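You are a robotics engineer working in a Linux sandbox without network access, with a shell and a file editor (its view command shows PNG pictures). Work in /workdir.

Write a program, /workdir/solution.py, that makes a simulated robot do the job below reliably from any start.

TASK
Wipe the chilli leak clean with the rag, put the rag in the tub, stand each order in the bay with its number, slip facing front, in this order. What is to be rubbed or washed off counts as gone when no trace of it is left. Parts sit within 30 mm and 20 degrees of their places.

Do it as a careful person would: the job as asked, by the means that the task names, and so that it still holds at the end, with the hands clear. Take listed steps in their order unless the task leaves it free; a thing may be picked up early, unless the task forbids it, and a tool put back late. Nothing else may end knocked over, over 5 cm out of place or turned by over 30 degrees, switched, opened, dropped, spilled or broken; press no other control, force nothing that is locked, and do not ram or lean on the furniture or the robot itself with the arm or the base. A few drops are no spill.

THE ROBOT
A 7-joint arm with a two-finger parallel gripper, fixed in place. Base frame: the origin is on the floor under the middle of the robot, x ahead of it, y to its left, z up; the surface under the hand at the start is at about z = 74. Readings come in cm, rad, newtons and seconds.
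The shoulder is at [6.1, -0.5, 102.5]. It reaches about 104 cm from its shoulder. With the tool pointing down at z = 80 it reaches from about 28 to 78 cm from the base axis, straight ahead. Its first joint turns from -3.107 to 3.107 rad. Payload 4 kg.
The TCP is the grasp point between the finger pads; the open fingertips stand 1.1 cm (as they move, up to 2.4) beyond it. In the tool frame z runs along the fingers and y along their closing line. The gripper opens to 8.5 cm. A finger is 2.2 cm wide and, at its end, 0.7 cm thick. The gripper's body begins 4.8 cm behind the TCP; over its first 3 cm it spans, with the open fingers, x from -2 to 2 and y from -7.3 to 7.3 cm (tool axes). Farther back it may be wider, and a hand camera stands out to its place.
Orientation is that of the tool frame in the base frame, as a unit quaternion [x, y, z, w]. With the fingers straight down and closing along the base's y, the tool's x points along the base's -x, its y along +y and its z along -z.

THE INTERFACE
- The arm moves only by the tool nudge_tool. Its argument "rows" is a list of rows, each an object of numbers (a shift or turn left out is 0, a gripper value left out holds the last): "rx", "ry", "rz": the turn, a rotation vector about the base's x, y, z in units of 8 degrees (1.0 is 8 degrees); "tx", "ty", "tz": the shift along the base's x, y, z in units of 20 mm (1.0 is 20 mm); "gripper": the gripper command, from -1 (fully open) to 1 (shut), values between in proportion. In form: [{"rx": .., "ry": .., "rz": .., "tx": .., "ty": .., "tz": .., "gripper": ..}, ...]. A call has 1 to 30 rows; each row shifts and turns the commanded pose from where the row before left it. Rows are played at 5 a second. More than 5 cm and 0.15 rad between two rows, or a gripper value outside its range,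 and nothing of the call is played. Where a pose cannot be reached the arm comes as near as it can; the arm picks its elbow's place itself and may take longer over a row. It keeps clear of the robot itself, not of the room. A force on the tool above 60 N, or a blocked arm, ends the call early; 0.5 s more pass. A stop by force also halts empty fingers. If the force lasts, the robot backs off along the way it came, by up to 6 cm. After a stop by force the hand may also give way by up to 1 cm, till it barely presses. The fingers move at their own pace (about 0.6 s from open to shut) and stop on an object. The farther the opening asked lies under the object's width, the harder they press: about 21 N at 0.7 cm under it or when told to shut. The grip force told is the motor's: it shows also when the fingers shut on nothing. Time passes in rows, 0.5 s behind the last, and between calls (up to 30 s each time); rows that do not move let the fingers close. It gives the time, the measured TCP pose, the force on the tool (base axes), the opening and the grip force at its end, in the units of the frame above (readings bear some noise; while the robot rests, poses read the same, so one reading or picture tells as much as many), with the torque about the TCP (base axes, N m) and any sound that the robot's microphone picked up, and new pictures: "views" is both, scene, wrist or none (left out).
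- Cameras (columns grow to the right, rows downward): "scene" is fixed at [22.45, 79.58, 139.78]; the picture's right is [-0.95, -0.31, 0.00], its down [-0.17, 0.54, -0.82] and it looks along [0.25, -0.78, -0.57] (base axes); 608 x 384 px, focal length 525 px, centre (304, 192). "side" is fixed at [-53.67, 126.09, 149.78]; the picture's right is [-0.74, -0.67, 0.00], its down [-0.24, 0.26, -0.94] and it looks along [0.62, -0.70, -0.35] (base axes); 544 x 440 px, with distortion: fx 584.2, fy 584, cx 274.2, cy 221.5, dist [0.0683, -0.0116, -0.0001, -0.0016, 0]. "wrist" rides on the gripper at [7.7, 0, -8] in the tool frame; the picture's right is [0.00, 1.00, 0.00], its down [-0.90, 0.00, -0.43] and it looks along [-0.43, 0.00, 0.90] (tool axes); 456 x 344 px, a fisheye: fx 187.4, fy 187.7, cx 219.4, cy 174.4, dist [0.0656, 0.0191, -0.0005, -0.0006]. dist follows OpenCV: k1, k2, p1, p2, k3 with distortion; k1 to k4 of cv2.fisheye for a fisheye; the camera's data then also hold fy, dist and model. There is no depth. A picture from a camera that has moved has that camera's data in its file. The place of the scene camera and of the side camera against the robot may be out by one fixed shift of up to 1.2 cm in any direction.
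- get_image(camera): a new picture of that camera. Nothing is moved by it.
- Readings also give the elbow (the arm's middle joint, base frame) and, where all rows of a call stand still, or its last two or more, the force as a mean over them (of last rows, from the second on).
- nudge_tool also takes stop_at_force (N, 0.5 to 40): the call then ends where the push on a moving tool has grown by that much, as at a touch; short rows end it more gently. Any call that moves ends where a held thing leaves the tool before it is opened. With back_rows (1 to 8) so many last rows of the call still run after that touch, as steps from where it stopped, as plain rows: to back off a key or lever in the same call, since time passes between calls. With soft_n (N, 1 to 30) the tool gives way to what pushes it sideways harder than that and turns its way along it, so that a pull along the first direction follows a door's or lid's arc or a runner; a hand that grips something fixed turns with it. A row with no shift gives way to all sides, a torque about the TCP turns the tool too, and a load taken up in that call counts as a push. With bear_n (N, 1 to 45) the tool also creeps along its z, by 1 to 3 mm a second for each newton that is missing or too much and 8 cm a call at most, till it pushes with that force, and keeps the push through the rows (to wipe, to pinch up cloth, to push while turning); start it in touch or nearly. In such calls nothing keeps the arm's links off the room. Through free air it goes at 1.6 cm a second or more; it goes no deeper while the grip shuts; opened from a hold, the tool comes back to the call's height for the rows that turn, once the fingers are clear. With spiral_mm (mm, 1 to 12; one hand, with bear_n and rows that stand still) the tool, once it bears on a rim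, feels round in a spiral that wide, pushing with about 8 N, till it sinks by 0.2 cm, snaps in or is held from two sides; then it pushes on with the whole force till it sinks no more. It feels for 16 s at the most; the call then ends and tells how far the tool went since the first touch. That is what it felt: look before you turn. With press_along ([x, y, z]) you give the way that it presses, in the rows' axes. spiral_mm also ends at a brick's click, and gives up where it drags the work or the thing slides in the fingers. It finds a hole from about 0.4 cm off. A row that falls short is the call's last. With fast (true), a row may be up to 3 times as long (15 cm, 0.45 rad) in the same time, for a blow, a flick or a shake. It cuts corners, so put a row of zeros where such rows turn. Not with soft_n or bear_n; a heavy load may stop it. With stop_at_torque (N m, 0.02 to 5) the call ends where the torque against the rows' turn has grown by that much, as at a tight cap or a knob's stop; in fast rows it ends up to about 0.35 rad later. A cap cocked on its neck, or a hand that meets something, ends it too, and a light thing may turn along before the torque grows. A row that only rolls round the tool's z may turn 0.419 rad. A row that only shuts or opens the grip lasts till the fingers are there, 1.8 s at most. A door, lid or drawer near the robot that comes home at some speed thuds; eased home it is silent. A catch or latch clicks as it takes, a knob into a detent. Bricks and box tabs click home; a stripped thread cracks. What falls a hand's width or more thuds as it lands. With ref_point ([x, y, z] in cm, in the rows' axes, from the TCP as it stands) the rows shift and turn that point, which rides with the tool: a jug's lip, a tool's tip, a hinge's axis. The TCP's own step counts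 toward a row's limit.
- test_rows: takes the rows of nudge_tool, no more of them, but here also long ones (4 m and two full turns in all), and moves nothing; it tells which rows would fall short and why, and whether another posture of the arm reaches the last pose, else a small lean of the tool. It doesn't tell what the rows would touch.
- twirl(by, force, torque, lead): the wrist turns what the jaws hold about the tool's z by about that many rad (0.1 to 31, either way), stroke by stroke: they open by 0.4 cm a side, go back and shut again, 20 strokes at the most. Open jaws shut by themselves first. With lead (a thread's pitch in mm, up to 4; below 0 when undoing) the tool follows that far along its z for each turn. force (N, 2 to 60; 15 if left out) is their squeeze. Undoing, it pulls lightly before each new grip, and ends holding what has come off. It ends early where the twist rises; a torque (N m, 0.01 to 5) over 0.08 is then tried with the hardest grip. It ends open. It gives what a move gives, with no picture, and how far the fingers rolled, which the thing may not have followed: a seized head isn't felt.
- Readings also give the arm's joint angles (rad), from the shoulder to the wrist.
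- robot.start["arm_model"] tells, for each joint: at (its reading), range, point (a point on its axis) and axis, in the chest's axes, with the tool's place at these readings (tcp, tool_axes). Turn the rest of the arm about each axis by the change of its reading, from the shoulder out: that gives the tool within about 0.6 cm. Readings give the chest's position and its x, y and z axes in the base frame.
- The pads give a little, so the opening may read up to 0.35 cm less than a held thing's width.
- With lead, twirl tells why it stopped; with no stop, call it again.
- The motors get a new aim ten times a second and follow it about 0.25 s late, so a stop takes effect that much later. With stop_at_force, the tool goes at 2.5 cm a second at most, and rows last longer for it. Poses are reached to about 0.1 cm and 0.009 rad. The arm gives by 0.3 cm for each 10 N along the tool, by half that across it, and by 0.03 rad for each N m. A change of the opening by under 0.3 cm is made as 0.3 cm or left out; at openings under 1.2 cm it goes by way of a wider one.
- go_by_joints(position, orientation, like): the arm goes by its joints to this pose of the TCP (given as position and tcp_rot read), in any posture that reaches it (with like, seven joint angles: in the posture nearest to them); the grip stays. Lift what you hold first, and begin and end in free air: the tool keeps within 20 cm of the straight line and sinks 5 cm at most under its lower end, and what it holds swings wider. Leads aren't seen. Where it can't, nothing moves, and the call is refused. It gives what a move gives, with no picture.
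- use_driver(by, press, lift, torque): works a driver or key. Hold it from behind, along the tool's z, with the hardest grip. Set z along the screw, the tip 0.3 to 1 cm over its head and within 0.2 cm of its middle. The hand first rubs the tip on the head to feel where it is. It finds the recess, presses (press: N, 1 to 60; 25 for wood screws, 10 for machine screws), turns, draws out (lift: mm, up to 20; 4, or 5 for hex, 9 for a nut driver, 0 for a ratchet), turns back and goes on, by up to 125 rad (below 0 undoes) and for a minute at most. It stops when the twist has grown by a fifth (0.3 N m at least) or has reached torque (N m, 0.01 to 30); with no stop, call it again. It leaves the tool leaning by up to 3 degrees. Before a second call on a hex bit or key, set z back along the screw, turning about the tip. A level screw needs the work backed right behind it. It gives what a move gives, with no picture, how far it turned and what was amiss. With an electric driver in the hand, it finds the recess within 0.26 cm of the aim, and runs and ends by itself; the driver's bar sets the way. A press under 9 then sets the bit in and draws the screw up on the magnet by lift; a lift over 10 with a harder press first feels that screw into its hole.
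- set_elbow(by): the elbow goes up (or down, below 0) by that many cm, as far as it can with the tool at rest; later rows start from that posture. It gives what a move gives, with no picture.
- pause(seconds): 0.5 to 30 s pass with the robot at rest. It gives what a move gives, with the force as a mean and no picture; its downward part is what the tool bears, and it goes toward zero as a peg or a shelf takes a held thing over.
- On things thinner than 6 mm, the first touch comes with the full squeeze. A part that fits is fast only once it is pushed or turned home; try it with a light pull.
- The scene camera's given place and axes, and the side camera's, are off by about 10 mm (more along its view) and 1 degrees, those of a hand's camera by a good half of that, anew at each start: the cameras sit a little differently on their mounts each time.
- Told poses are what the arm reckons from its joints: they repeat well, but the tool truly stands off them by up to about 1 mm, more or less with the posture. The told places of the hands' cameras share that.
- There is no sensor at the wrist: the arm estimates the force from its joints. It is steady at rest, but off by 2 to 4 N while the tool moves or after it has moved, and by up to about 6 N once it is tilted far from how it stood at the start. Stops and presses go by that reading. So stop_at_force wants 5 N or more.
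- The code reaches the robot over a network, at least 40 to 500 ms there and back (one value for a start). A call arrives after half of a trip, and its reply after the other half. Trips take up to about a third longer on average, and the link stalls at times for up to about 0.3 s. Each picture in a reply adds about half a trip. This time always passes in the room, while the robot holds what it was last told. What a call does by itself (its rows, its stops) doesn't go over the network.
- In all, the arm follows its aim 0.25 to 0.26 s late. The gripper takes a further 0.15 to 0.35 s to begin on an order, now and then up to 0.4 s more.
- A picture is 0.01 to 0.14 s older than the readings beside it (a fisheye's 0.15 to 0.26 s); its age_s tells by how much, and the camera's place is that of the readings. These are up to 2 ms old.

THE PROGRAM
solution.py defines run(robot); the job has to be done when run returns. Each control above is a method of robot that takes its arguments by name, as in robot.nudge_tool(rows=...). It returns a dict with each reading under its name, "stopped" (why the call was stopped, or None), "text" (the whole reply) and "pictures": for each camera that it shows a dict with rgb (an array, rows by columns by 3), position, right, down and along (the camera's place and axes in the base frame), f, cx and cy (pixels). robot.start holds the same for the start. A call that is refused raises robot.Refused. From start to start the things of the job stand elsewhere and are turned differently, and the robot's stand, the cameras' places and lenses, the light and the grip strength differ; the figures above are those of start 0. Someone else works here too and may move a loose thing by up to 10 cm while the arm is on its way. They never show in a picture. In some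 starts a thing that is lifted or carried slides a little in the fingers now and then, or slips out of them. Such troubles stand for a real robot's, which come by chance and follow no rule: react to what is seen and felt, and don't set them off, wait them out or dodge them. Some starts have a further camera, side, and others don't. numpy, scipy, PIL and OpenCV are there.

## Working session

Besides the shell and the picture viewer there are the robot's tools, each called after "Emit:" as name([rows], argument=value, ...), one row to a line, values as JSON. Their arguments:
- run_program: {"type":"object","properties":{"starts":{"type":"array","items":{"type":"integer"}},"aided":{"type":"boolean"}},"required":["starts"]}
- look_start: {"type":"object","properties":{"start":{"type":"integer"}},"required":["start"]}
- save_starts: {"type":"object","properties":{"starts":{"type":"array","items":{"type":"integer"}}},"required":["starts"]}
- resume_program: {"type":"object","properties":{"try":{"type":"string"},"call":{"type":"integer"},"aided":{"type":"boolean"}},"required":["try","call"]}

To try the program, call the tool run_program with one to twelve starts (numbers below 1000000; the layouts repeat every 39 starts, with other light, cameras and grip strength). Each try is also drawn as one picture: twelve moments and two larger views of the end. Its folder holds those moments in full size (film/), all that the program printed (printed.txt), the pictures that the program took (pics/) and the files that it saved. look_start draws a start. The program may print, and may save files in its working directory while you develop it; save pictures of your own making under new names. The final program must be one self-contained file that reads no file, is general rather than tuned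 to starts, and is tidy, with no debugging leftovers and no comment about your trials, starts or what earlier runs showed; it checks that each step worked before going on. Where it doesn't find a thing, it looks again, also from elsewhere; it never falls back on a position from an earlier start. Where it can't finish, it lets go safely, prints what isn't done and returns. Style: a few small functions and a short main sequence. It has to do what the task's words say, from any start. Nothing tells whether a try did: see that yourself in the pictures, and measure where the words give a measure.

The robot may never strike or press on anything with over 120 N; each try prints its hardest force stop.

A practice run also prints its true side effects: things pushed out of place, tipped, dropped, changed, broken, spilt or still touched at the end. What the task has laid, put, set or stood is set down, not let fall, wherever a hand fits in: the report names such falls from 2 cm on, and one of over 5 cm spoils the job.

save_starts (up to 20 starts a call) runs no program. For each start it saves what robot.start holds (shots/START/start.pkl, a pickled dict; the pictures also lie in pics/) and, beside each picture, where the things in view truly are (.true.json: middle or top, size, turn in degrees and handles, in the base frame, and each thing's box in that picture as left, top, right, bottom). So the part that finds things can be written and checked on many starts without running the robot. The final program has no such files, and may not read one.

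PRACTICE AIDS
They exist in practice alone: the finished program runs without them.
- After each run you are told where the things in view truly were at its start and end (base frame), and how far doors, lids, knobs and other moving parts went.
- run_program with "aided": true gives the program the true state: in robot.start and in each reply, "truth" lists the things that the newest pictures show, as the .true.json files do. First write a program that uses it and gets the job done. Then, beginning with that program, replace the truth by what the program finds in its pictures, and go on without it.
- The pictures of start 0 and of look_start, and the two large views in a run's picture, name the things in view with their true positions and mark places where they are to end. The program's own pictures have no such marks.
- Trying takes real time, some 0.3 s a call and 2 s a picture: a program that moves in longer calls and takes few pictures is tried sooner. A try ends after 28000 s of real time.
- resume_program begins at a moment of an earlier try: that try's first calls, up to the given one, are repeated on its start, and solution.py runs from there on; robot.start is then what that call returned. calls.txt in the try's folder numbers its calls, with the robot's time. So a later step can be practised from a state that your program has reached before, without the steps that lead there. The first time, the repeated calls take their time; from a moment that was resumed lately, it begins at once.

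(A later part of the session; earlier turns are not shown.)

```bash
cd /workdir; cat dev/main.py | sed -n 481,1000p
```

```text
                parts = 1 + int(np.linalg.norm(turn) / 8)
                values = np.r_[to_base @ (pose - last)[:3] / 2, to_base @ turn / 8] / parts
                rows += [dict(zip(('tx', 'ty', 'tz', 'rx', 'ry', 'rz'), values.tolist()))] * parts
                last, axes = pose, self.axes_at(pose)
        return rows

    def move(self, *poses, step=4.5):
        """Go through these hand poses, and check that the last is reached."""
        stopped = self.play(self.rows(poses, step) + [{}])
        if stopped or np.linalg.norm(self.pose[:3] - poses[-1][:3]) > 1.5:
            raise Upset(stopped or 'the arm fell short')

    def at_height(self, z):
        return np.r_[self.pose[:2], z, self.pose[3:]]

    def rise(self, z):
        """Go straight up to at least this height, also past a stop that a thing just let go may cause."""
        for _ in range(2):
            if self.pose[2] < z - 0.5:
                self.play(self.rows([self.at_height(z)], 3) + [{}])

    def travel(self, pose):
        """Go to a hand pose above the bags, first setting the arm straight if its elbow has wandered."""
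        joints = self.state['joint angles']
        if (joints[1] < -0.25 or abs(joints[2]) > 0.8) and not self.holding:
            self.unwind()
        self.move(self.at_height(max(self.pose[2], pose[2])), np.r_[pose[:2], max(self.pose[2], pose[2]), pose[3:]], pose)

    def feel(self, pose, force):
        """Go slowly to a hand pose or till the hand meets something; tell whether it did."""
        return bool(self.play(self.rows([pose], 0.5), stop_at_force=force))

    def lower(self, z, force):
        return self.feel(self.at_height(z), force)

    def grip(self, command):
        self.play([{'gripper': command}, {}])

    def knead(self, start, end):
        """Work the fingers while they bear on cloth: shutting gathers it up, and opening spreads it."""
        self.play([{'gripper': float(g)} for g in np.r_[[start] * 3, np.linspace(start, end, 8), [end] * 4]], bear_n=12)

    def unwind(self, place=(-14, 0, TOP_Z)):
        """Go by the joints to a place in free air, with the elbow up and the wrist well within its range."""
        self.rise(TOP_Z - 4)
        out = self.bearing(place) + self.frame[2]
        roll = np.clip(np.degrees(self.state['joint angles'][6]), -100, 100)
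        self.state = self.robot.go_by_joints(
            position=(about_z(self.frame[2]) @ place + [*self.frame[:2], 0]).tolist(),
            orientation=Rotation.from_matrix(tool_axes(out + roll, 0)).as_quat().tolist(),
            like=np.radians([out, 17, 0, 86, 0, 80, roll]).tolist())

    def look(self):
        return View(self.robot.get_image(camera='wrist')['pictures']['wrist'], self.frame, self.mount, self.holding)

    def look_from(self, x, y, yaw):
        """A view from above the bags, with the hand as near to this place and yaw as is easy for the arm."""
        pose = self.hand(np.clip(x, -22, 4), y, HIGH_Z, yaw)
        pose[3] = np.clip(pose[3], self.bearing(pose) - 140, self.bearing(pose) + 140)
        self.travel(pose)
        return self.look()


# ---------------------------------------------------------------- what stands where

class Station:
    """What the robot knows of the station. The bags and their bays are listed by rising number."""

    def __init__(self, arm):
        self.arm = arm
        self.bags, self.bays, self.rag, self.tub = [], None, None, None
        self.stain, self.wiped = np.zeros((0, 2)), False
        self.spots = {}  # where bags were stood aside
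        self.side = -1  # which way the camera pointed at the last look over

    def locate(self):
        arm = self.arm
        views = [View(arm.state['pictures']['wrist'], arm.frame, arm.mount)]
        out = arm.bearing(arm.pose)
        arm.move(np.r_[about_z(out)[:2, 0] * 38 + SHOULDER[:2], 114, arm.pose[3:]])
        for bearing in (0, -45, 45, None):
            views.append(arm.look())
            match, frame = rough_frame(views)
            if match > 0.2:
                arm.frame = np.array(frame)
                return
            if bearing is not None:
                arm.unwind(about_z(bearing) @ [38, 0, 114] + [SHOULDER[0], 0, 0])
        raise Upset('the station was not found')

    def look_over(self):
        """Views of the whole station from the front and from above the shelf, from other places than last time."""
        arm = self.arm
        arm.unwind()
        side = self.side = -self.side
        views = [arm.look()]
        views += [arm.look_from(-19, side * y, side * 115) for y in (-25, -7, 11)]
        return views + [arm.look_from(-8, side * y, 0) for y in (26, 9, -9, -26)]

    def number(self, bags, views):
        """The bags by rising number: by their slips, or else by who stood there at the last look."""
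        scores = np.array([read_slip(views, bag) for bag in bags])
        for i, known in enumerate(self.bags):
            apart = np.linalg.norm(np.array(bags)[:, :2] - known[:2], axis=1)
            scores[:, i] += 0.5 * (apart < 2.5)
        for i, bag in enumerate(bags):
            if not scores[i].any() and (not self.bags or (scores.max(1) == 0).sum() > 1):
                scores[i] = read_slip([self.arm.look_from(*on_bag(bag, np.array([-4, 0, 0]))[:2], bag[2] + 180)], bag)
        if (scores.max(1) == 0).sum() > 1:
            raise Upset('the slips could not be read')
        return [bags[i] for i in optimize.linear_sum_assignment(scores.T, maximize=True)[1]]

    def survey(self):
        arm = self.arm
        views = self.look_over()
        arm.frame, arm.mount = calibrate(views, arm.frame)
        bags = find_bags(views, self.bags)
        fallen = find_fallen(views, bags)
        if fallen:
            right_bag(arm, *fallen)
            raise Upset('a bag had fallen over')
        if len(bags) < len(BAY_Y):
            raise Upset(f'only {len(bags)} bags were seen standing')
        self.bags = self.number(bags, views)
        self.bays = read_bays(views) if self.bays is None else self.bays
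        self.rag, self.tub = find_box(views, bags, orange), find_box(views, bags, teal)

    def others(self, i):
        return self.bags[:i] + self.bags[i + 1:]

    def obstacles(self, i):
        return [self.tub, self.rag, *map(footprint, self.others(i))]

    def check(self, view, closely=None):
        """Make sure that the things in this view are where they are thought to be, one bag more closely."""
        for i, bag in enumerate(self.bags):
            score, pixels = agreement([view], bag, self.others(i))
            if i == closely or pixels > 800 and view.shows(on_bag(bag, np.array([0, 0, TALL / 2]))):
                seen = fit_bag([view], bag, self.others(i))[0]
                if score < 0 or not near(seen, bag, *((1.2, 10) if i == closely else (2.2, 25))):
                    raise Upset(f'order {FIRST_NUMBER + i} is not where it should be')
        for colour, box in ((orange, self.rag), (teal, self.tub)):
            if (gap((*find_patch([view], self.bags, colour).T, 0, 0, 0), box) > 2.5).sum() > 40:
                raise Upset(f'the {THINGS[colour]} is not where it was')

    def goal(self, i):
        return np.array([0, self.bays[i], 0])

    def astray(self):
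        return [i for i, bag in enumerate(self.bags) if not near(bag, self.goal(i), 1.5, 10)]

    def in_bay_of(self, i):
        return [k for k, bag in enumerate(self.bags) if k != i and gap(footprint(bag), footprint(self.goal(i))) < 1]

    def rag_in_tub(self):
        return None not in (self.rag, self.tub) and gap((*self.rag[:3], 0, 0), self.tub) < -3.5

    def to_do(self):
        done = {'wiping the leak': self.wiped, 'putting the rag in the tub': self.rag_in_tub(),
                'standing the orders in their bays': self.bags and not self.astray()}
        return [step for step in done if not done[step]]


# ---------------------------------------------------------------- moving bags

def hover(pose):
    """The hand drawn back along its fingers to a height that clears the bags."""
    along = tool_axes(*pose[3:])[:, 2]
    return np.r_[pose[:3] + along * (HOVER_Z - pose[2]) / along[2], pose[3:]]


def choose_grip(arm, start, goal):
    """Hand poses that take a bag by its fold at start and stand it at goal; None if one grip cannot."""
    for lean in (0, 10, 20, 30):
        grips = [np.array([arm.hand(x, y, ground(x) + GRIP_HEIGHT, yaw + side, lean) for x, y, yaw in (start, goal)])
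                 for side in (90, -90)]
        for ends in sorted(grips, key=lambda ends: abs(ends[:, 3] - arm.bearing(ends)).max()):
            if arm.reaches(ends).all():
                return ends


def cheapest_path(cost, start, goal):
    """Cells of the cheapest way through a grid; along the last axis it only goes forward."""
    index = np.arange(cost.size).reshape(cost.shape)
    padded = np.pad(index, 1, constant_values=-1)
    links = []
    for shift in itertools.product((-1, 0, 1), (-1, 0, 1), (0, 1)):
        beside = np.roll(padded, np.negative(shift), (0, 1, 2))[1:-1, 1:-1, 1:-1]
        a, b = index[beside >= 0], beside[beside >= 0]
        links.append((np.linalg.norm(shift) * (cost.flat[a] + cost.flat[b]), a, b))
    weights, a, b = map(np.concatenate, zip(*links))
    before = sparse.csgraph.dijkstra(sparse.csr_matrix((weights, (a, b))), indices=index[start], return_predecessors=True)[1]
    path = [index[goal]]
    while path[-1] != index[start]:
        path.append(before[path[-1]])
    return np.unravel_index(path[::-1], cost.shape)


def plan_carry(station, i, take, leave):
    """Hand poses that carry a bag low and round the others. Over the slope, where a slip would tip it,
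    the way is short and has free table in front of it."""
    xs, ys = np.arange(FRONT + 3.5, 4), np.arange(-SIDE + 4, SIDE - 3)
    yaws = np.linspace(take[3], leave[3], 2 + int(abs(leave[3] - take[3]) / 7))
    hands = lattice(xs, ys, yaws)[..., [0, 1, 0, 2, 0]]
    box = (hands[..., 0], hands[..., 1], hands[..., 3] + 90, DEEP, WIDE)
    room = clearance(box, [RAIL, *station.obstacles(i)])
    over_table = gap(box, SHELF)
    over_shelf = (hands[..., 0] > BRINK + 3) & (abs(hands[..., 1]) < SHELF[4] - 3)
    hands[..., 2] = np.interp(over_table, [0, 1.2], [SHELF_Z, TABLE_Z]) + GRIP_HEIGHT + CARRY_GAP
    hands[..., 4] = take[4]
    over_slope = (hands[..., 0] >= FOOT) & (hands[..., 0] < BRINK + 2)
    lane = clearance(((FRONT + FOOT) / 2, hands[..., 1], 0, TALL / 2, WIDE), station.obstacles(i))
    cost = 1 + np.interp(over_table, [1, 2.5], [1.5, 0]) * ~over_shelf + 2 * (2.5 - room).clip(0) ** 3 + 500 * (room < 0.5)
    cost += over_slope * np.interp(lane, [0, 2.5], [20, 5]) + 50 * ~station.arm.reaches(hands, 100, STRETCH + 2)
    start, goal = ((abs(xs - end[0]).argmin(), abs(ys - end[1]).argmin(), k) for end, k in ((take, 0), (leave, -1)))
    cells = cheapest_path(cost, start, goal)
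    if room[cells].min() < min(0.5, room[start] - 0.2, room[goal] - 0.2):
        return None
    path = ndimage.gaussian_filter1d(hands[cells], 1, axis=0, mode='nearest')
    path[:, 2] = ndimage.maximum_filter1d(hands[cells][:, 2], 3)
    return [np.r_[take[:2], path[0, 2], take[3:]], *path[2:-2:2], np.r_[leave[:2], path[-1, 2], leave[3:]]]


def carry_bag(station, i, goal):
    """Take a bag by its fold and stand it at the goal. False if it cannot be brought there as things stand."""
    arm = station.arm
    ends = choose_grip(arm, station.bags[i], goal)
    path = None if ends is None else plan_carry(station, i, *ends)
    if path is None:
        return False
    take, leave = ends
    arm.grip(AJAR)
    station.check(arm.look_from(*leave[[0, 1, 3]]))
    arm.travel(hover(take))
    station.check(arm.look(), closely=i)
    if arm.feel(take, force=8):
        raise Upset(f'the fingers met something above order {FIRST_NUMBER + i}')
    arm.grip(SHUT)
    if not arm.holding or arm.state['grip_width'] > 1.5:
        raise Upset(f'order {FIRST_NUMBER + i} was not gripped by its fold')
    arm.move(path[0], step=1)
    arm.move(*path[1:], step=3)
    if not arm.holding:
        raise Upset(f'order {FIRST_NUMBER + i} slipped')
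    arm.lower(leave[2] - 0.4, force=5)
    arm.grip(AJAR)
    arm.move(hover(leave), step=2)
    station.bags[i] = np.array(goal, float)
    station.check(arm.look(), closely=i)
    return True


def park_bag(station, i, keep_free=()):
    """Stand a bag on a free spot of the table, from which one grip can bring it to its bay."""
    arm = station.arm
    spots = lattice(np.arange(-25, -14), np.arange(-SIDE + 6, SIDE - 5.5, 0.5), (0, 90, -90, 180)).reshape(-1, 3)
    room = clearance(footprint(spots), [SHELF, *keep_free, *station.obstacles(i)])
    beyond_lane = station.tub[1] - np.copysign(30, station.tub[1])  # the way past the tub is filled last
    cost = 10 * (2 - room).clip(0) + 0.6 * spots[:, 0] + 0.5 * abs(spots[:, 1] - beyond_lane) + abs(spots[:, 2]) / 10
    spots = spots[[k for k in np.argsort(cost) if room[k] > 1.2]]
    handy = (spot for spot in spots if all(choose_grip(arm, spot, end) is not None for end in (station.bags[i], station.goal(i))))
    if not any(carry_bag(station, i, spot) for spot in itertools.islice(handy, 0, 100, 10)):
        raise Upset(f'there is no room to stand order {FIRST_NUMBER + i} aside')
    station.spots[i] = station.bags[i]


def right_bag(arm, box, standing):
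    """Stand up a bag that fell off the shelf: pinch its handles, and swing the hand back while lifting them."""
    yaw = box[2] % 180 - 90

    def at(ahead, z, lean=0):
        return arm.hand(*(box[:2] + about_z(yaw)[:2, 0] * (ahead - box[4])), z, yaw, lean)

    low, wide = TABLE_Z + DEEP, (OPEN + AJAR) / 2
    if clearance(hand_room(at(-2, low)), map(footprint, standing)) < -1.5:
        raise Upset('a fallen bag lies too near the others')
    arm.grip(wide)
    arm.travel(at(-2.5, HIGH_Z))
    if arm.feel(at(-2.5, low), force=8):
        raise Upset('the fingers met something beside a fallen bag')
    arm.move(at(0, low), at(0, low), at(-0.6, low), step=0.5)  # this squares the fold against the fingers
    arm.grip(SHUT)
    if not arm.holding:
        raise Upset('the handles of a fallen bag were not gripped')
    sag = 30  # how far the bag turns in the pinch by its own weight
    arm.move(*[at(lean / 30, low + GRIP_HEIGHT * np.sin(np.radians(sag + lean)), -lean) for lean in range(0, 61, 10)], step=1)
    arm.grip(wide)
    arm.move(at(2, HIGH_Z), step=1)


# ---------------------------------------------------------------- the rag

def hand_over(arm, box):
    """The hand above a box's middle, closing across it, with its camera away from the table's middle."""
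    yaws = box[2] + np.array([90, -90] if box[4] > 1.25 * box[3] else [90, -90, 0, 180])
    return arm.hand(box[0], box[1], HIGH_Z, yaws[abs(wrap(yaws - np.copysign(80, box[1]))).argmin()])


def hand_room(pose, stroke=(0, 0)):
    """The box that the lowered hand needs with the rag, while it goes so far to each side in x and y."""
    x, y, _ = pose[:3] + about_z(pose[3]) @ [2, 0, 0]
    return x, y, pose[3], 8.5 + stroke[1], 7.5 + stroke[0]


def wiping_area(station):
    """The hand above the middle of the stain, and how far it rubs to each side of that in x and y."""
    if not len(station.stain):
        raise Upset('the leak was not found')
    low, high = station.stain.min(0), station.stain.max(0)
    x, y = (low + high) / 2
    return station.arm.hand(x, y, HIGH_Z, -90 if y > -3 else 90), np.maximum((high - low) / 2 + [-1, 1.5], [1, 6])


def look_for_stain(station, y):
    """The stain that shows round y, seen past whatever the fingers hold."""
    side = np.copysign(1, station.arm.pose[3])
    views = [station.arm.look_from(x, y - side * back, side * 90) for x, back in ((-5, 14), (-2, 18))]
    for view in views:
        station.check(view)
    stain = find_stain(views, station.bags)
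    return stain[abs(stain[:, 1] - y) < 10]


def make_room(station):
    """Stand aside each bag that covers the leak or is in the way of the work with the rag."""
    arm = station.arm
    for _ in range(3 * len(station.bags)):
        needed = [hand_room(hand_over(arm, station.rag)), hand_room(hand_over(arm, station.tub))]
        if not station.wiped:
            needed.append(hand_room(*wiping_area(station)) if len(station.stain) else SHELF)
        in_way = [i for i, bag in enumerate(station.bags) if clearance(footprint(bag), needed) < 0]
        if not in_way:
            return
        strayed = [i for i, bag in enumerate(station.bags)
                   if ground(bag[0]) == TABLE_Z and not (i in station.spots and near(bag, station.spots[i], 2.5, 15))]
        i = min(strayed or in_way, key=lambda i: i if len(station.stain) else abs(station.bags[i][1]))
        was = station.bags[i]
        park_bag(station, i, needed)
        if not station.wiped:
            middle = wiping_area(station)[0][1] if len(station.stain) else was[1]
            station.stain = np.vstack([station.stain, look_for_stain(station, middle)])
    raise Upset('no room could be made for the work with the rag')


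def take_rag(station):
    make_room(station)
    arm = station.arm
    arm.grip(OPEN)
    arm.travel(hand_over(arm, station.rag))
    view = arm.look()
    station.check(view)
    station.rag = find_box([view], station.bags, orange)
    arm.travel(np.r_[station.rag[:2], arm.pose[2:]])
    arm.move(arm.at_height(ground(station.rag[0]) + 9))
    arm.lower(ground(station.rag[0]), force=6)
    arm.knead(OPEN, SHUT)
    arm.move(arm.at_height(arm.pose[2] + 6), step=1)
    arm.move(arm.at_height(HIGH_Z), step=3)
    if not arm.holding:
        raise Upset('the rag was not gripped')


def lay_rag(station, box):
    """Set the rag down in the middle of a box, and see where it lies."""
    arm = station.arm
    arm.travel(hand_over(arm, box))
    arm.move(arm.at_height(ground(box[0]) + 11), step=3)
    arm.lower(ground(box[0]) + 2.5, force=5)
    if not arm.holding:
        raise Upset('the rag slipped')
    arm.knead(SHUT, OPEN)
    arm.rise(HIGH_Z)
    station.rag = find_box([arm.look()], station.bags, orange)


def rub(station):
    """Rub the rag to and fro over the stain, line by line."""
    arm = station.arm
    above, stroke = wiping_area(station)
    if clearance(hand_room(above, stroke), map(footprint, station.bags)) < 0:
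        raise Upset('a bag stands too near the stain')
    xs = above[0] + np.linspace(-1, 1, 2 + int(stroke[0])) * stroke[0]
    ends = above[1] + np.array([1, -1, 1]) * stroke[1]
    arm.travel(above)
    arm.move(arm.at_height(SHELF_Z + 9), step=3)
    arm.lower(SHELF_Z + 2.2, force=6)
    if not arm.holding:
        raise Upset('the rag slipped')
    strokes = [np.r_[x, y, arm.pose[2], above[3:]] for x in np.clip(xs, BRINK + 1.5, 0.8) for y in ends]
    stopped = arm.play([{}] * 3 + arm.rows(strokes + [np.r_[above[:2], strokes[0][2:]]], 1.5), bear_n=10)
    arm.move(arm.at_height(arm.pose[2] + 4), step=1)
    arm.move(arm.at_height(HIGH_Z), step=3)
    if stopped or not arm.holding:
        raise Upset(stopped or 'the rag slipped')


# ---------------------------------------------------------------- the job

def wipe_leak(station):
    """Rub till no trace shows, and once more for what is too faint to show."""
    take_rag(station)
    for _ in range(6):
        rub(station)
        traces = look_for_stain(station, wiping_area(station)[0][1])
        if not len(traces):
            rub(station)
            station.wiped = True
            return
        station.stain = np.vstack([station.stain, traces])
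    raise Upset('a trace of the leak is left')


def stow_rag(station):
    if not station.arm.holding:
        take_rag(station)
    x, y, _, yaw, _ = hand_over(station.arm, station.tub)
    station.check(station.arm.look_from(x, y - np.copysign(17, yaw), yaw))
    lay_rag(station, station.tub)
    if not station.rag_in_tub():
        raise Upset('the rag is not in the tub')


def sort_bags(station):
    """Fill the bays from the tub's side, where the way in is narrowest. A bag in the way goes home or aside."""
    for _ in range(3 * len(station.bags)):
        astray = sorted(station.astray(), key=lambda i: abs(station.bays[i] - station.tub[1]))
        if not astray:
            return
        chain = astray[:1]  # the next bag, the one in its bay, and the one in that one's bay
        for _ in range(2):
            chain += station.in_bay_of(chain[-1])[:1]
        ready = [i for i in chain[-1:] + astray[1:] if len(chain) < 3 and not station.in_bay_of(i)]
        if not any(carry_bag(station, i, station.goal(i)) for i in ready):
            park_bag(station, chain[-1])


def let_go(station):
    """Set down whatever is held, the rag where it was taken from, and lift the open hand clear."""
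    arm = station.arm
    if arm.holding and arm.pose[2] > HOVER_Z:
        with contextlib.suppress(Upset):
            lay_rag(station, station.rag)
    if arm.holding:
        arm.lower(TABLE_Z + 2.5, force=5)
    arm.grip(AJAR)
    arm.rise(HIGH_Z)


def run(robot):
    station = Station(Arm(robot))
    for _ in range(ROUNDS):
        try:
            if not station.arm.frame.any():
                station.locate()
            station.survey()
            if not station.to_do():
                return
            if not station.wiped:
                wipe_leak(station)
            if station.arm.holding or not station.rag_in_tub():
                stow_rag(station)
            sort_bags(station)
        except (Upset, robot.Refused) as upset:
            print(f'Looking again: {upset}')
            let_go(station)
    print('Not done:', ', '.join(station.to_do()) or 'the last check')
```

```bash
cd /workdir; cat dev/hook.py; cat dev/main.py dev/hook.py | diff - solution.py && echo same; cat dev/ev.py; ls runs | tail -5
```

```text
# ================= dev hook
import pickle as _pk, traceback as _tb, sys as _sys, time as _time
_LOG=[]; _ST=[]
class _Proxy:
    def __init__(s,r): s.r=r; s.start=r.start; s.Refused=r.Refused
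    def __getattr__(s,n):
        f=getattr(s.r,n)
        def g(**k):
            o=f(**k); st=_ST[0] if _ST else None
            fr=_sys._getframe(1); names=[]
            while fr and len(names)<6: names.append(fr.f_code.co_name); fr=fr.f_back
            _LOG.append(dict(call=n,args=k,out=dict(o),by=names,frame=st.arm.frame.copy(),mount=st.arm.mount.copy(),bags=[b.copy() for b in st.bags],rag=st.rag,tub=st.tub,stain=st.stain.copy()))
            return o
        return g
_init=Station.__init__
def _i(self,arm): _init(self,arm); _ST.append(self)
Station.__init__=_i
_print=print
def print(*a): _print(len(_LOG),*a)
_run=run
def run(robot):
    t=_time.process_time()
    try: _run(_Proxy(robot))
    except Exception: _print(_tb.format_exc()[-700:] if "enough" not in _tb.format_exc() else "")
    _pk.dump(dict(start=dict(robot.start),log=_LOG),open('log.pkl','wb'))
    _print('calls',len(_LOG),'t',_LOG[-1]['out'].get('time'),'cpu',round(_time.process_time()-t))
same
# events in aided runs: ev.py 011
import sys,glob; sys.path.insert(0,'dev')
from lv import *
for d in sorted(glob.glob(f'runs/{sys.argv[1]}*'),key=lambda d:int(d.split('start')[1])):
    run=d[5:]; L=load(run); last={}; ev=[]; rubs=0
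    for i,e in enumerate(L):
        if i<18: continue
        T=things(e); o=e['out']; by=e['by']
        if 'position' in o: hp=pose(e); w=o['grip_width']
        else: continue
        if by[:3]==['feel','lower','rub'] or by[:4]==['play','feel','lower','rub']: rubs+=1
        for n,v in T.items():
            if n in last and n not in('leak',):
                dd=np.linalg.norm(v[:3]-last[n][:3]); da=abs(wrap(v[3]-last[n][3])) if n!='rag' else 0
                held=np.hypot(*(v[:2]-hp[:2]))<(6 if n!='rag' else 9) and (hp[2]<100 or n=='rag')
                if (dd>.5 or da>4) and not held: ev.append(f'{i}:{n}~{v-last[n]}')
            if n in('11','12','13','14','15') and 'carry_bag' in by and 'lower' in by and np.hypot(*(v[:2]-hp[:2]))<9:
                off=np.r_[v[:2]-hp[:2],hp[2]-v[2]-6.5]
                if (np.hypot(*off[:2])>.8 or abs(off[2])>.4) and np.hypot(*off[:2])<7: ev.append(f'{i}:{n} in hand{off} w{w}')
            last[n]=v
        if o.get('stopped') and 'force on the tool chan' not in o['stopped']: ev.append(f"{i}:{o['stopped'][8:60]}")
    print(run,'rubs',rubs,'rag',(last['rag']-last['tub'])[:2] if 'tub' in last else None,*ev)
022_start2004
022_start2005
022_start2006
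022_start2007
022_start2008
```

Emit:
run_program(starts=[3001,3002,3003,3004,3005,3006,3007,3008,3009,3010], aided=true)

```text
start 3001: the program ran to its end; ended at 540 s after 268 calls; force stops 0; side effects: none; picture: runs/023_start3001/film.png
truly, at the start (base frame, cm): rag middle [41.8, -10.6, 75.2], its own corners [[43.2, -2.8, 74.3], [42.0, -3.2, 74.9], [40.1, -2.0, 74.3], [41.9, -2.2, 75.8]], 31% lying open; chilli leak middle [39.3, -37.6, 77.8], turned -135.0 degrees; tub top [10.8, -41.2, 74.4], turned -135.0 degrees; order eleven bag middle [30.1, -48.0, 86.8], turned -130.0 degrees; order twelve bag middle [21.9, -57.3, 86.8], turned -140.0 degrees; order thirteen bag middle [57.3, -21.9, 86.8], turned -132.0 degrees; order fourteen bag middle [39.7, -38.0, 86.8], turned -160.0 degrees; order fifteen bag middle [46.9, -27.7, 86.8], turned 54.0 degrees
truly, at the end (base frame, cm): rag middle [11.3, -41.4, 76.7], its own corners [[6.2, -46.0, 75.1], [8.1, -46.7, 74.7], [10.0, -48.4, 74.7], [7.8, -48.0, 76.3]], 22% lying open; tub top [10.8, -41.3, 74.4], turned -135.0 degrees; order eleven bag middle [57.4, -22.1, 86.8], turned -135.0 degrees; order twelve bag middle [48.8, -30.8, 86.8], turned -135.0 degrees; order thirteen bag middle [40.7, -39.0, 86.8], turned -136.0 degrees; order fourteen bag middle [30.4, -49.4, 86.8], turned -134.0 degrees; order fifteen bag middle [22.3, -57.7, 86.8], turned -135.0 degrees; tub middle [10.8, -41.3, 75.8], turned -135.0 degrees
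32 Looking again: order 14 is not where it should be
185 Looking again: order 14 is not where it should be
218 Looking again: order 13 is not where it should be
calls 268 t None cpu 20

start 3002: the program ran to its end; ended at 402 s after 192 calls; force stops 0; side effects: none; picture: runs/023_start3002/film.png
truly, at the start (base frame, cm): rag middle [52.0, 32.1, 75.2], its own corners [[47.5, 38.6, 74.3], [47.0, 37.5, 74.9], [44.8, 37.0, 74.3], [46.2, 38.1, 75.8]], 31% lying open; chilli leak middle [69.4, 11.2, 77.8], turned -90.0 degrees; tub top [51.8, -11.5, 74.4], turned -90.0 degrees; order eleven bag middle [71.6, -2.0, 86.8], turned -93.0 degrees; order twelve bag middle [71.6, -16.0, 86.8], turned -79.0 degrees; order thirteen bag middle [70.7, 33.3, 86.8], turned -94.0 degrees; order fourteen bag middle [71.0, 10.0, 86.8], turned -93.0 degrees; order fifteen bag middle [70.1, 21.8, 86.8], turned -85.0 degrees; tub middle [51.8, -11.5, 75.8], turned -90.0 degrees
truly, at the end (base frame, cm): rag middle [52.3, -11.0, 76.6], its own corners [[53.8, -17.5, 75.2], [54.6, -16.6, 75.2], [57.4, -15.9, 74.7], [55.9, -17.5, 76.0]], 21% lying open; chilli leak middle [69.4, 11.2, 77.8], turned -90.0 degrees; tub top [51.8, -11.5, 74.4], turned -90.0 degrees; order eleven bag middle [71.4, 35.2, 86.8], turned -91.0 degrees; order twelve bag middle [71.2, 22.7, 86.8], turned -90.0 degrees; order thirteen bag middle [71.3, 9.7, 86.8], turned -90.0 degrees; order fourteen bag middle [71.3, -2.8, 86.8], turned -90.0 degrees; order fifteen bag middle [71.2, -15.2, 86.8], turned -90.0 degrees
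calls 192 t None cpu 10

start 3003: the program ran to its end; ended at 410 s after 201 calls; force stops 0; side effects: none; picture: runs/023_start3003/film.png
truly, at the start (base frame, cm): rag middle [42.0, 32.1, 75.2], its own corners [[37.5, 38.6, 74.3], [37.0, 37.5, 74.9], [34.8, 37.0, 74.3], [36.2, 38.1, 75.8]], 31% lying open; chilli leak middle [59.4, 11.2, 77.8], turned -90.0 degrees; tub top [41.8, -11.5, 74.4], turned -90.0 degrees; order eleven bag middle [60.9, -4.4, 86.8], turned -86.0 degrees; order twelve bag middle [59.5, -16.6, 86.8], turned -27.0 degrees; order thirteen bag middle [61.8, 32.5, 86.8], turned -89.0 degrees; order fourteen bag middle [59.5, 7.6, 86.8], turned -169.0 degrees; order fifteen bag middle [60.4, 18.1, 86.8], turned -87.0 degrees
truly, at the end (base frame, cm): rag middle [42.3, -10.9, 76.8], its own corners [[42.4, -16.8, 74.7], [43.3, -16.2, 74.7], [46.2, -15.9, 74.7], [45.2, -17.4, 75.3]], 19% lying open; chilli leak middle [59.4, 11.2, 77.8], turned -90.0 degrees; tub top [41.8, -11.5, 74.4], turned -90.0 degrees; order eleven bag middle [61.2, 35.0, 86.8], turned -90.0 degrees; order twelve bag middle [61.3, 23.1, 86.8], turned -90.0 degrees; order thirteen bag middle [61.3, 9.7, 86.8], turned -90.0 degrees; order fourteen bag middle [61.1, -2.8, 86.8], turned -90.0 degrees; order fifteen bag middle [61.0, -15.2, 86.8], turned -91.0 degrees
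calls 201 t None cpu 10

start 3004: the program ran to its end; ended at 419 s after 193 calls; force stops 0; side effects: none; picture: runs/023_start3004/film.png
truly, at the start (base frame, cm): rag middle [52.0, 17.1, 75.2], its own corners [[47.5, 23.6, 74.3], [47.0, 22.5, 74.9], [44.8, 22.0, 74.3], [46.2, 23.1, 75.8]], 31% lying open; chilli leak middle [69.4, -3.8, 77.8], turned -90.0 degrees; tub top [51.8, -26.5, 74.4], turned -90.0 degrees; order eleven bag middle [69.8, -16.2, 86.8], turned 14.0 degrees; order twelve bag middle [67.4, -28.0, 86.8], turned 170.0 degrees; order thirteen bag middle [71.2, 18.9, 86.8], turned -84.0 degrees; order fourteen bag middle [71.1, -6.7, 86.8], turned 162.0 degrees; order fifteen bag middle [71.3, 3.9, 86.8], turned -89.0 degrees
truly, at the end (base frame, cm): rag middle [51.6, -27.3, 76.8], its own corners [[53.7, -33.7, 75.3], [55.0, -32.9, 75.6], [56.9, -32.1, 74.7], [55.5, -33.5, 77.1]], 21% lying open; chilli leak middle [69.4, -3.8, 77.8], turned -90.0 degrees; tub top [51.8, -26.5, 74.4], turned -90.0 degrees; order eleven bag middle [71.0, 20.5, 86.8], turned -90.0 degrees; order twelve bag middle [71.2, 7.4, 86.8], turned -90.0 degrees; order thirteen bag middle [71.2, -5.1, 86.8], turned -90.0 degrees; order fourteen bag middle [71.1, -17.3, 86.8], turned -90.0 degrees; order fifteen bag middle [71.5, -30.0, 86.8], turned -89.0 degrees
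calls 193 t None cpu 10

start 3005: the program ran to its end; ended at 451 s after 192 calls; force stops 0; side effects: none; picture: runs/023_start3005/film.png
truly, at the start (base frame, cm): rag middle [42.0, 17.1, 75.2], its own corners [[37.5, 23.6, 74.3], [37.0, 22.5, 74.9], [34.8, 22.0, 74.3], [36.2, 23.1, 75.8]], 31% lying open; chilli leak middle [59.4, -3.8, 77.8], turned -90.0 degrees; tub top [41.8, -26.5, 74.4], turned -90.0 degrees; order eleven bag middle [61.2, -11.8, 86.8], turned -169.0 degrees; order twelve bag middle [58.4, -30.7, 86.8], turned -1.0 degrees; order thirteen bag middle [61.0, 20.0, 86.8], turned -87.0 degrees; order fourteen bag middle [59.4, -2.2, 86.8], turned -2.0 degrees; order fifteen bag middle [60.2, 8.6, 86.8], turned -86.0 degrees
truly, at the end (base frame, cm): rag middle [42.0, -26.4, 76.9], its own corners [[42.3, -33.0, 76.2], [43.2, -32.2, 75.3], [46.0, -31.5, 74.7], [44.7, -33.2, 77.2]], 21% lying open; tub top [41.8, -26.5, 74.4], turned -90.0 degrees; order eleven bag middle [60.9, 20.1, 86.8], turned -89.0 degrees; order twelve bag middle [61.2, 8.1, 86.8], turned -90.0 degrees; order thirteen bag middle [61.2, -4.0, 86.8], turned -91.0 degrees; order fourteen bag middle [61.2, -17.1, 86.8], turned -89.0 degrees; order fifteen bag middle [61.3, -29.2, 86.8], turned -90.0 degrees
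calls 192 t None cpu 11

start 3006: the program ran to its end; ended at 423 s after 194 calls; force stops 0; side effects: none; picture: runs/023_start3006/film.png
truly, at the start (base frame, cm): rag middle [52.0, 22.1, 75.2], its own corners [[47.5, 28.6, 74.3], [47.0, 27.5, 74.9], [44.8, 27.0, 74.3], [46.2, 28.1, 75.8]], 31% lying open; chilli leak middle [69.4, 1.2, 77.8], turned -90.0 degrees; tub top [51.8, -21.5, 74.4], turned -90.0 degrees; order eleven bag middle [68.9, -13.2, 86.8], turned 154.0 degrees; order twelve bag middle [71.0, -25.0, 86.8], turned -95.0 degrees; order thirteen bag middle [71.0, 25.9, 86.8], turned 101.0 degrees; order fourteen bag middle [70.2, -1.1, 86.8], turned 58.0 degrees; order fifteen bag middle [71.0, 12.5, 86.8], turned -85.0 degrees; tub middle [51.8, -21.5, 75.8], turned -90.0 degrees
truly, at the end (base frame, cm): rag middle [52.2, -21.5, 76.7], its own corners [[52.7, -28.0, 75.2], [53.9, -27.3, 74.7], [56.2, -27.1, 74.7], [55.2, -28.3, 76.7]], 21% lying open; chilli leak middle [69.4, 1.2, 77.8], turned -90.0 degrees; tub top [51.8, -21.5, 74.4], turned -90.0 degrees; order eleven bag middle [71.2, 24.6, 86.8], turned -90.0 degrees; order twelve bag middle [71.2, 12.5, 86.8], turned -90.0 degrees; order thirteen bag middle [71.3, 0.3, 86.8], turned -90.0 degrees; order fourteen bag middle [71.3, -12.1, 86.8], turned -90.0 degrees; order fifteen bag middle [71.4, -25.3, 86.8], turned -90.0 degrees
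calls 194 t None cpu 11

start 3007: the program ran to its end; ended at 389 s after 192 calls; force stops 0; side effects: none; picture: runs/023_start3007/film.png
truly, at the start (base frame, cm): rag middle [47.0, 37.1, 75.2], its own corners [[42.5, 43.6, 74.3], [42.0, 42.5, 74.9], [39.8, 42.0, 74.3], [41.2, 43.1, 75.8]], 31% lying open; chilli leak middle [64.4, 16.2, 77.8], turned -90.0 degrees; tub top [46.8, -6.5, 74.4], turned -90.0 degrees; order eleven bag middle [65.9, 1.0, 86.8], turned -90.0 degrees; order twelve bag middle [65.9, -11.9, 86.8], turned 142.0 degrees; order thirteen bag middle [64.8, 39.0, 86.8], turned -91.0 degrees; order fourteen bag middle [66.7, 14.8, 86.8], turned -99.0 degrees; order fifteen bag middle [65.6, 26.6, 86.8], turned -83.0 degrees; tub middle [46.8, -6.5, 75.8], turned -90.0 degrees; box lid middle [52.7, -57.0, 77.4], turned -90.0 degrees; long divider middle [38.9, -58.5, 76.5], turned -90.0 degrees; short divider middle [35.3, -58.5, 76.5], turned -90.0 degrees; short divider middle [31.7, -58.5, 76.5], turned -90.0 degrees
truly, at the end (base frame, cm): rag middle [47.2, -6.1, 76.7], its own corners [[48.1, -13.0, 75.2], [49.2, -12.2, 75.0], [51.6, -11.8, 74.7], [49.5, -13.2, 76.5]], 23% lying open; tub top [46.8, -6.5, 74.4], turned -90.0 degrees; order eleven bag middle [66.2, 39.8, 86.8], turned -90.0 degrees; order twelve bag middle [66.3, 27.2, 86.8], turned -90.0 degrees; order thirteen bag middle [66.2, 14.7, 86.8], turned -90.0 degrees; order fourteen bag middle [66.2, 2.2, 86.8], turned -90.0 degrees; order fifteen bag middle [66.3, -10.3, 86.8], turned -90.0 degrees
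calls 192 t None cpu 10

start 3008: the program ran to its end; ended at 589 s after 249 calls; force stops 0; side effects: none; picture: runs/023_start3008/film.png
truly, at the start (base frame, cm): rag middle [37.0, 27.1, 75.2], its own corners [[32.5, 33.6, 74.3], [32.0, 32.5, 74.9], [29.8, 32.0, 74.3], [31.2, 33.1, 75.8]], 31% lying open; chilli leak middle [54.4, 6.2, 77.8], turned -90.0 degrees; tub top [36.8, -16.5, 74.4], turned -90.0 degrees; order eleven bag middle [56.9, -8.9, 86.8], turned -89.0 degrees; order twelve bag middle [54.6, -21.8, 86.8], turned 38.0 degrees; order thirteen bag middle [56.5, 28.8, 86.8], turned -78.0 degrees; order fourteen bag middle [55.1, 4.0, 86.8], turned -83.0 degrees; order fifteen bag middle [55.4, 16.8, 86.8], turned -81.0 degrees; tub middle [36.8, -16.5, 75.8], turned -90.0 degrees
truly, at the end (base frame, cm): rag middle [37.2, -16.4, 76.8], its own corners [[37.8, -23.0, 75.1], [39.6, -22.3, 74.8], [42.1, -21.5, 74.7], [40.1, -23.4, 76.5]], 22% lying open; chilli leak middle [54.4, 6.2, 77.8], turned -90.0 degrees; tub top [36.8, -16.5, 74.4], turned -90.0 degrees; order eleven bag middle [56.1, 30.0, 86.8], turned -90.0 degrees; order twelve bag middle [56.5, 17.6, 86.8], turned -90.0 degrees; order thirteen bag middle [56.2, 5.0, 86.8], turned -90.0 degrees; order fourteen bag middle [56.1, -7.0, 86.8], turned -90.0 degrees; order fifteen bag middle [56.2, -19.8, 86.8], turned -90.0 degrees
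31 Looking again: order 14 is not where it should be
187 Looking again: stopped in row 6: the held thing left the tool; the commanded pose is now the measured one
calls 249 t None cpu 16

start 3009: the program ran to its end; ended at 466 s after 213 calls; force stops 0; side effects: none; picture: runs/023_start3009/film.png
truly, at the start (base frame, cm): rag middle [42.0, 22.1, 75.2], its own corners [[37.5, 28.6, 74.3], [37.0, 27.5, 74.9], [34.8, 27.0, 74.3], [36.2, 28.1, 75.8]], 31% lying open; chilli leak middle [59.4, 1.2, 77.8], turned -90.0 degrees; tub top [41.8, -21.5, 74.4], turned -90.0 degrees; order eleven bag middle [60.0, -12.7, 86.8], turned -90.0 degrees; order twelve bag middle [60.2, -25.1, 86.8], turned -95.0 degrees; order thirteen bag middle [61.0, 25.0, 86.8], turned -87.0 degrees; order fourteen bag middle [60.4, -0.5, 86.8], turned -98.0 degrees; order fifteen bag middle [59.1, 13.1, 86.8], turned 166.0 degrees; tub middle [41.8, -21.5, 75.8], turned -90.0 degrees
truly, at the end (base frame, cm): rag middle [41.8, -21.4, 76.7], its own corners [[42.6, -27.7, 74.8], [43.6, -27.4, 75.0], [45.5, -27.1, 74.7], [43.9, -28.3, 76.5]], 21% lying open; chilli leak middle [59.4, 1.2, 77.8], turned -90.0 degrees; tub top [41.8, -21.5, 74.4], turned -90.0 degrees; order eleven bag middle [61.3, 25.0, 86.8], turned -90.0 degrees; order twelve bag middle [61.2, 12.5, 86.8], turned -90.0 degrees; order thirteen bag middle [61.3, -0.4, 86.8], turned -90.0 degrees; order fourteen bag middle [61.3, -13.1, 86.8], turned -90.0 degrees; order fifteen bag middle [61.2, -25.5, 86.8], turned -90.0 degrees; tub middle [41.8, -21.5, 75.8], turned -90.0 degrees
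164 Looking again: order 11 is not where it should be
calls 213 t None cpu 14

start 3010: the program ran to its end; ended at 516 s after 248 calls; force stops 0; side effects: none; picture: runs/023_start3010/film.png
truly, at the start (base frame, cm): rag middle [42.0, 27.1, 75.2], its own corners [[37.5, 33.6, 74.3], [37.0, 32.5, 74.9], [34.8, 32.0, 74.3], [36.2, 33.1, 75.8]], 31% lying open; chilli leak middle [59.4, 6.2, 77.8], turned -90.0 degrees; tub top [41.8, -16.5, 74.4], turned -90.0 degrees; order eleven bag middle [60.0, -8.9, 86.8], turned 9.0 degrees; order twelve bag middle [58.4, -22.6, 86.8], turned -86.0 degrees; order thirteen bag middle [57.6, 29.4, 86.8], turned -9.0 degrees; order fourteen bag middle [61.6, 6.4, 86.8], turned -91.0 degrees; order fifteen bag middle [60.2, 18.9, 86.8], turned -86.0 degrees; tub middle [41.8, -16.5, 75.8], turned -90.0 degrees
truly, at the end (base frame, cm): rag middle [41.8, -16.4, 76.6], its own corners [[42.6, -22.7, 75.1], [43.9, -22.5, 74.8], [46.2, -22.2, 74.7], [44.1, -23.5, 76.0]], 21% lying open; chilli leak middle [59.4, 6.2, 77.8], turned -90.0 degrees; tub top [41.8, -16.5, 74.4], turned -90.0 degrees; order eleven bag middle [61.3, 29.9, 86.8], turned -90.0 degrees; order twelve bag middle [61.4, 17.1, 86.8], turned -90.0 degrees; order thirteen bag middle [61.2, 5.4, 86.8], turned -90.0 degrees; order fourteen bag middle [61.3, -7.8, 86.8], turned -90.0 degrees; order fifteen bag middle [61.4, -20.1, 86.8], turned -90.0 degrees
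31 Looking again: order 14 is not where it should be
158 Looking again: order 15 is not where it should be
calls 248 t None cpu 16
```

```bash
cd /workdir; python dev/ev.py 023; cat dev/lv.py; python dev/lv.py 023_start3001 26 36; python dev/lv.py 023_start3008 26 34;  python dev/lv.py 023_start3010 26 34
```

```text
023_start3001 rubs 2 rag [0.4 0.3] 214:13 in hand[-0.   1.7 -0.3] w0.75
023_start3002 rubs 2 rag [0.5 0.5]
023_start3003 rubs 2 rag [0.5 0.6]
023_start3004 rubs 2 rag [-0.2 -0.8]
023_start3005 rubs 2 rag [0.2 0.1]
023_start3006 rubs 2 rag [ 0.4 -0. ]
023_start3007 rubs 2 rag [0.4 0.4]
023_start3008 rubs 2 rag [0.4 0.1] 27:14 in hand[ 0.  -0.8  0.3] w0.8 186:13~[ 2.9  1.5 -0.9  2. ] 186:in row 6: the held thing left the tool; the commande
023_start3009 rubs 2 rag [-0.   0.1]
023_start3010 rubs 2 rag [0.  0.1] 149:12 in hand[-0.1 -0.1  0.5] w0.92
import sys,pickle; sys.path.insert(0,'dev')
from main import *
np.set_printoptions(precision=1,suppress=True,linewidth=220)
def load(r): return pickle.load(open(f'runs/{r}/log.pkl','rb'))['log']
def short(n): return {'order eleven bag':'11','order twelve bag':'12','order thirteen bag':'13','order fourteen bag':'14','order fifteen bag':'15','chilli leak':'leak'}.get(n,n)
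def pose(e):
    a=Arm.__new__(Arm); a.frame=e['frame']; a.state=e['out']; return a.pose
def things(e):
    f=e['frame']; return {short(t['name']):np.r_[(np.array(t['centre'])-[f[0],f[1],0])@about_z(f[2]),wrap(t.get('yaw',0)+90-f[2])] for t in e['out'].get('truth') or [] if 'centre' in t}
if __name__=='__main__':
    L=load(sys.argv[1]); a,b=int(sys.argv[2]),int(sys.argv[3]); last={}
    for i,e in enumerate(L):
        o=e['out']; ch=''
        for t in o.get('truth') or []:
            if 'centre' in t:
                v=np.r_[t['centre'],t.get('yaw',0)/5]
                if t['name'] in last and abs(v-last[t['name']]).max()>.35: ch+=' %s%s'%(short(t['name']),things(e)[short(t['name'])])
                if t['name'] not in last or abs(v-last[t['name']]).max()>.35: last[t['name']]=v
        if a<=i<=b:
            by='<'.join(n for n in e['by'] if n not in('play','<listcomp>','<genexpr>','attempt','run','g'))[:34]
            if 'position' in o: print(i,by,len(e['args'].get('rows',[])),pose(e),'q',' '.join('%.1f'%q for q in o['joint angles']),'w',o['grip_width'],'F',np.round(o['contact_force']).astype(int),(o['stopped'] or '')[8:45],ch)
            elif ch: print(i,'pic',ch)
26 move<carry_bag<park_bag<make_room 2 [-1.1  1.6 94.3 66.5  0. ] q -1.1 0.6 -0.4 1.4 0.2 1.2 1.0 w 0.75 F [ 0  0 -5]   14[ -1.4   1.   87.8 -23. ]
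27 move<carry_bag<park_bag<make_room 16 [-25.    7.5  90.6  89.9   0.2] q -1.2 0.2 -0.6 2.2 0.1 0.8 1.3 w 0.92 F [ 0 -2 -2]   14[-24.9   8.   83.7  -0. ]
28 feel<lower<carry_bag<park_bag 3 [-24.9   7.5  90.6  89.9   0.2] q -1.2 0.2 -0.6 2.2 0.1 0.8 1.3 w 0.92 F [-1  0 -2] in row 2: the force on the tool chang 
29 grip<carry_bag<park_bag<make_room 2 [-25.    7.5  90.5  89.8   0. ] q -1.2 0.2 -0.6 2.2 0.1 0.8 1.3 w 5.07 F [ 0 -1 -1]   14[-24.6   8.9  83.1  -1. ]
30 move<carry_bag<park_bag<make_room 7 [-25.    7.5 101.   89.9  -0.2] q -1.3 -0.0 -0.6 2.0 -0.0 1.2 1.5 w 5.07 F [ 0 -2  0]  
32 grip<let_go<<module> 2 [-25.    7.5 101.   89.9  -0.1] q -1.3 -0.0 -0.6 2.0 -0.0 1.2 1.5 w 5.07 F [ 0 -2  0]  
33 rise<let_go<<module> 3 [-25.    7.6 104.   89.9   0. ] q -1.3 -0.1 -0.6 1.9 -0.0 1.3 1.5 w 5.07 F [ 0 -1 -1]  
34 rise<unwind<look_over<survey 3 [-25.    7.5 108.   89.9   0. ] q -1.3 -0.1 -0.5 1.8 -0.0 1.4 1.5 w 5.07 F [ 0  0 -2]  
35 unwind<look_over<survey<<module> 0 [-13.9   0.  112.   81.2   0.4] q -0.9 0.2 -0.1 1.4 0.0 1.5 1.5 w 5.13 F [ 0  0 -1]  
26 move<carry_bag<park_bag<make_room 15 [-25.    7.6  90.6  90.3  -0.3] q 0.3 0.2 -0.2 2.2 0.1 0.8 1.1 w 0.8 F [ 0  0 -3]   14[-25.    6.8  83.8  -0. ]
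27 feel<lower<carry_bag<park_bag 3 [-25.    7.6  90.5  90.3  -0.3] q 0.3 0.2 -0.2 2.2 0.1 0.8 1.0 w 0.8 F [ 1  1 -2] in row 2: the force on the tool chang 
28 grip<carry_bag<park_bag<make_room 2 [-25.    7.5  90.5  90.3   0.2] q 0.3 0.2 -0.2 2.2 0.0 0.8 1.1 w 5.15 F [0 0 0]   14[-24.8   5.8  83.1   1. ]
29 move<carry_bag<park_bag<make_room 7 [-25.    7.4 101.   89.8  -0.5] q 0.3 -0.0 -0.2 2.0 0.0 1.2 1.1 w 5.15 F [ 0  0 -1]  
31 grip<let_go<<module> 2 [-25.    7.5 101.   89.8  -0.5] q 0.3 -0.0 -0.2 2.0 0.0 1.2 1.1 w 5.15 F [0 0 0]  
32 rise<let_go<<module> 2 [-25.    7.5 104.   89.9  -0.5] q 0.3 -0.0 -0.2 1.9 0.0 1.3 1.1 w 5.12 F [ 0  0 -1]  
33 rise<unwind<look_over<survey 3 [-25.    7.4 108.   89.8  -0.1] q 0.2 -0.1 -0.2 1.8 -0.0 1.4 1.1 w 5.15 F [ 0  0 -2]  
34 unwind<look_over<survey<<module> 0 [-14.   -0.1 112.   72.6   0.1] q 0.1 0.1 -0.0 1.5 0.0 1.5 1.1 w 5.15 F [-2  0 -1]  
26 move<carry_bag<park_bag<make_room 15 [-25.1   8.   90.6  89.8   0.1] q 0.3 0.3 -0.2 2.1 0.1 0.8 1.1 w 0.96 F [ 0  0 -1]   14[-25.1   8.5  83.7  -0. ]
27 feel<lower<carry_bag<park_bag 3 [-25.    8.   90.4  89.8  -0.1] q 0.3 0.3 -0.2 2.1 0.1 0.8 1.1 w 0.96 F [ 1  0 -1] in row 3: the force on the tool chang 
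28 grip<carry_bag<park_bag<make_room 2 [-25.    8.   90.3  89.8  -0.1] q 0.3 0.3 -0.2 2.1 0.1 0.8 1.1 w 5.12 F [1 0 1]   14[-25.    9.   83.1  -0. ]
29 move<carry_bag<park_bag<make_room 7 [-25.1   8.  101.   89.8  -0.1] q 0.2 0.1 -0.2 1.9 0.0 1.2 1.1 w 5.12 F [0 0 2]  
31 grip<let_go<<module> 2 [-25.1   8.  101.   89.8  -0.1] q 0.2 0.1 -0.2 1.9 0.0 1.2 1.1 w 5.12 F [0 0 1]  
32 rise<let_go<<module> 2 [-25.1   8.  104.   89.8  -0.1] q 0.2 0.1 -0.2 1.8 0.0 1.3 1.1 w 5.12 F [ 0 -1  2]  
33 rise<unwind<look_over<survey 3 [-25.1   8.  108.1  90.1   0. ] q 0.2 0.1 -0.2 1.7 0.0 1.4 1.2 w 5.12 F [ 0 -1  1]  
34 unwind<look_over<survey<<module> 0 [-14.    0.  112.   73.5   0.1] q 0.1 0.2 0.0 1.3 -0.0 1.6 1.2 w 5.12 F [0 0 0]  
```

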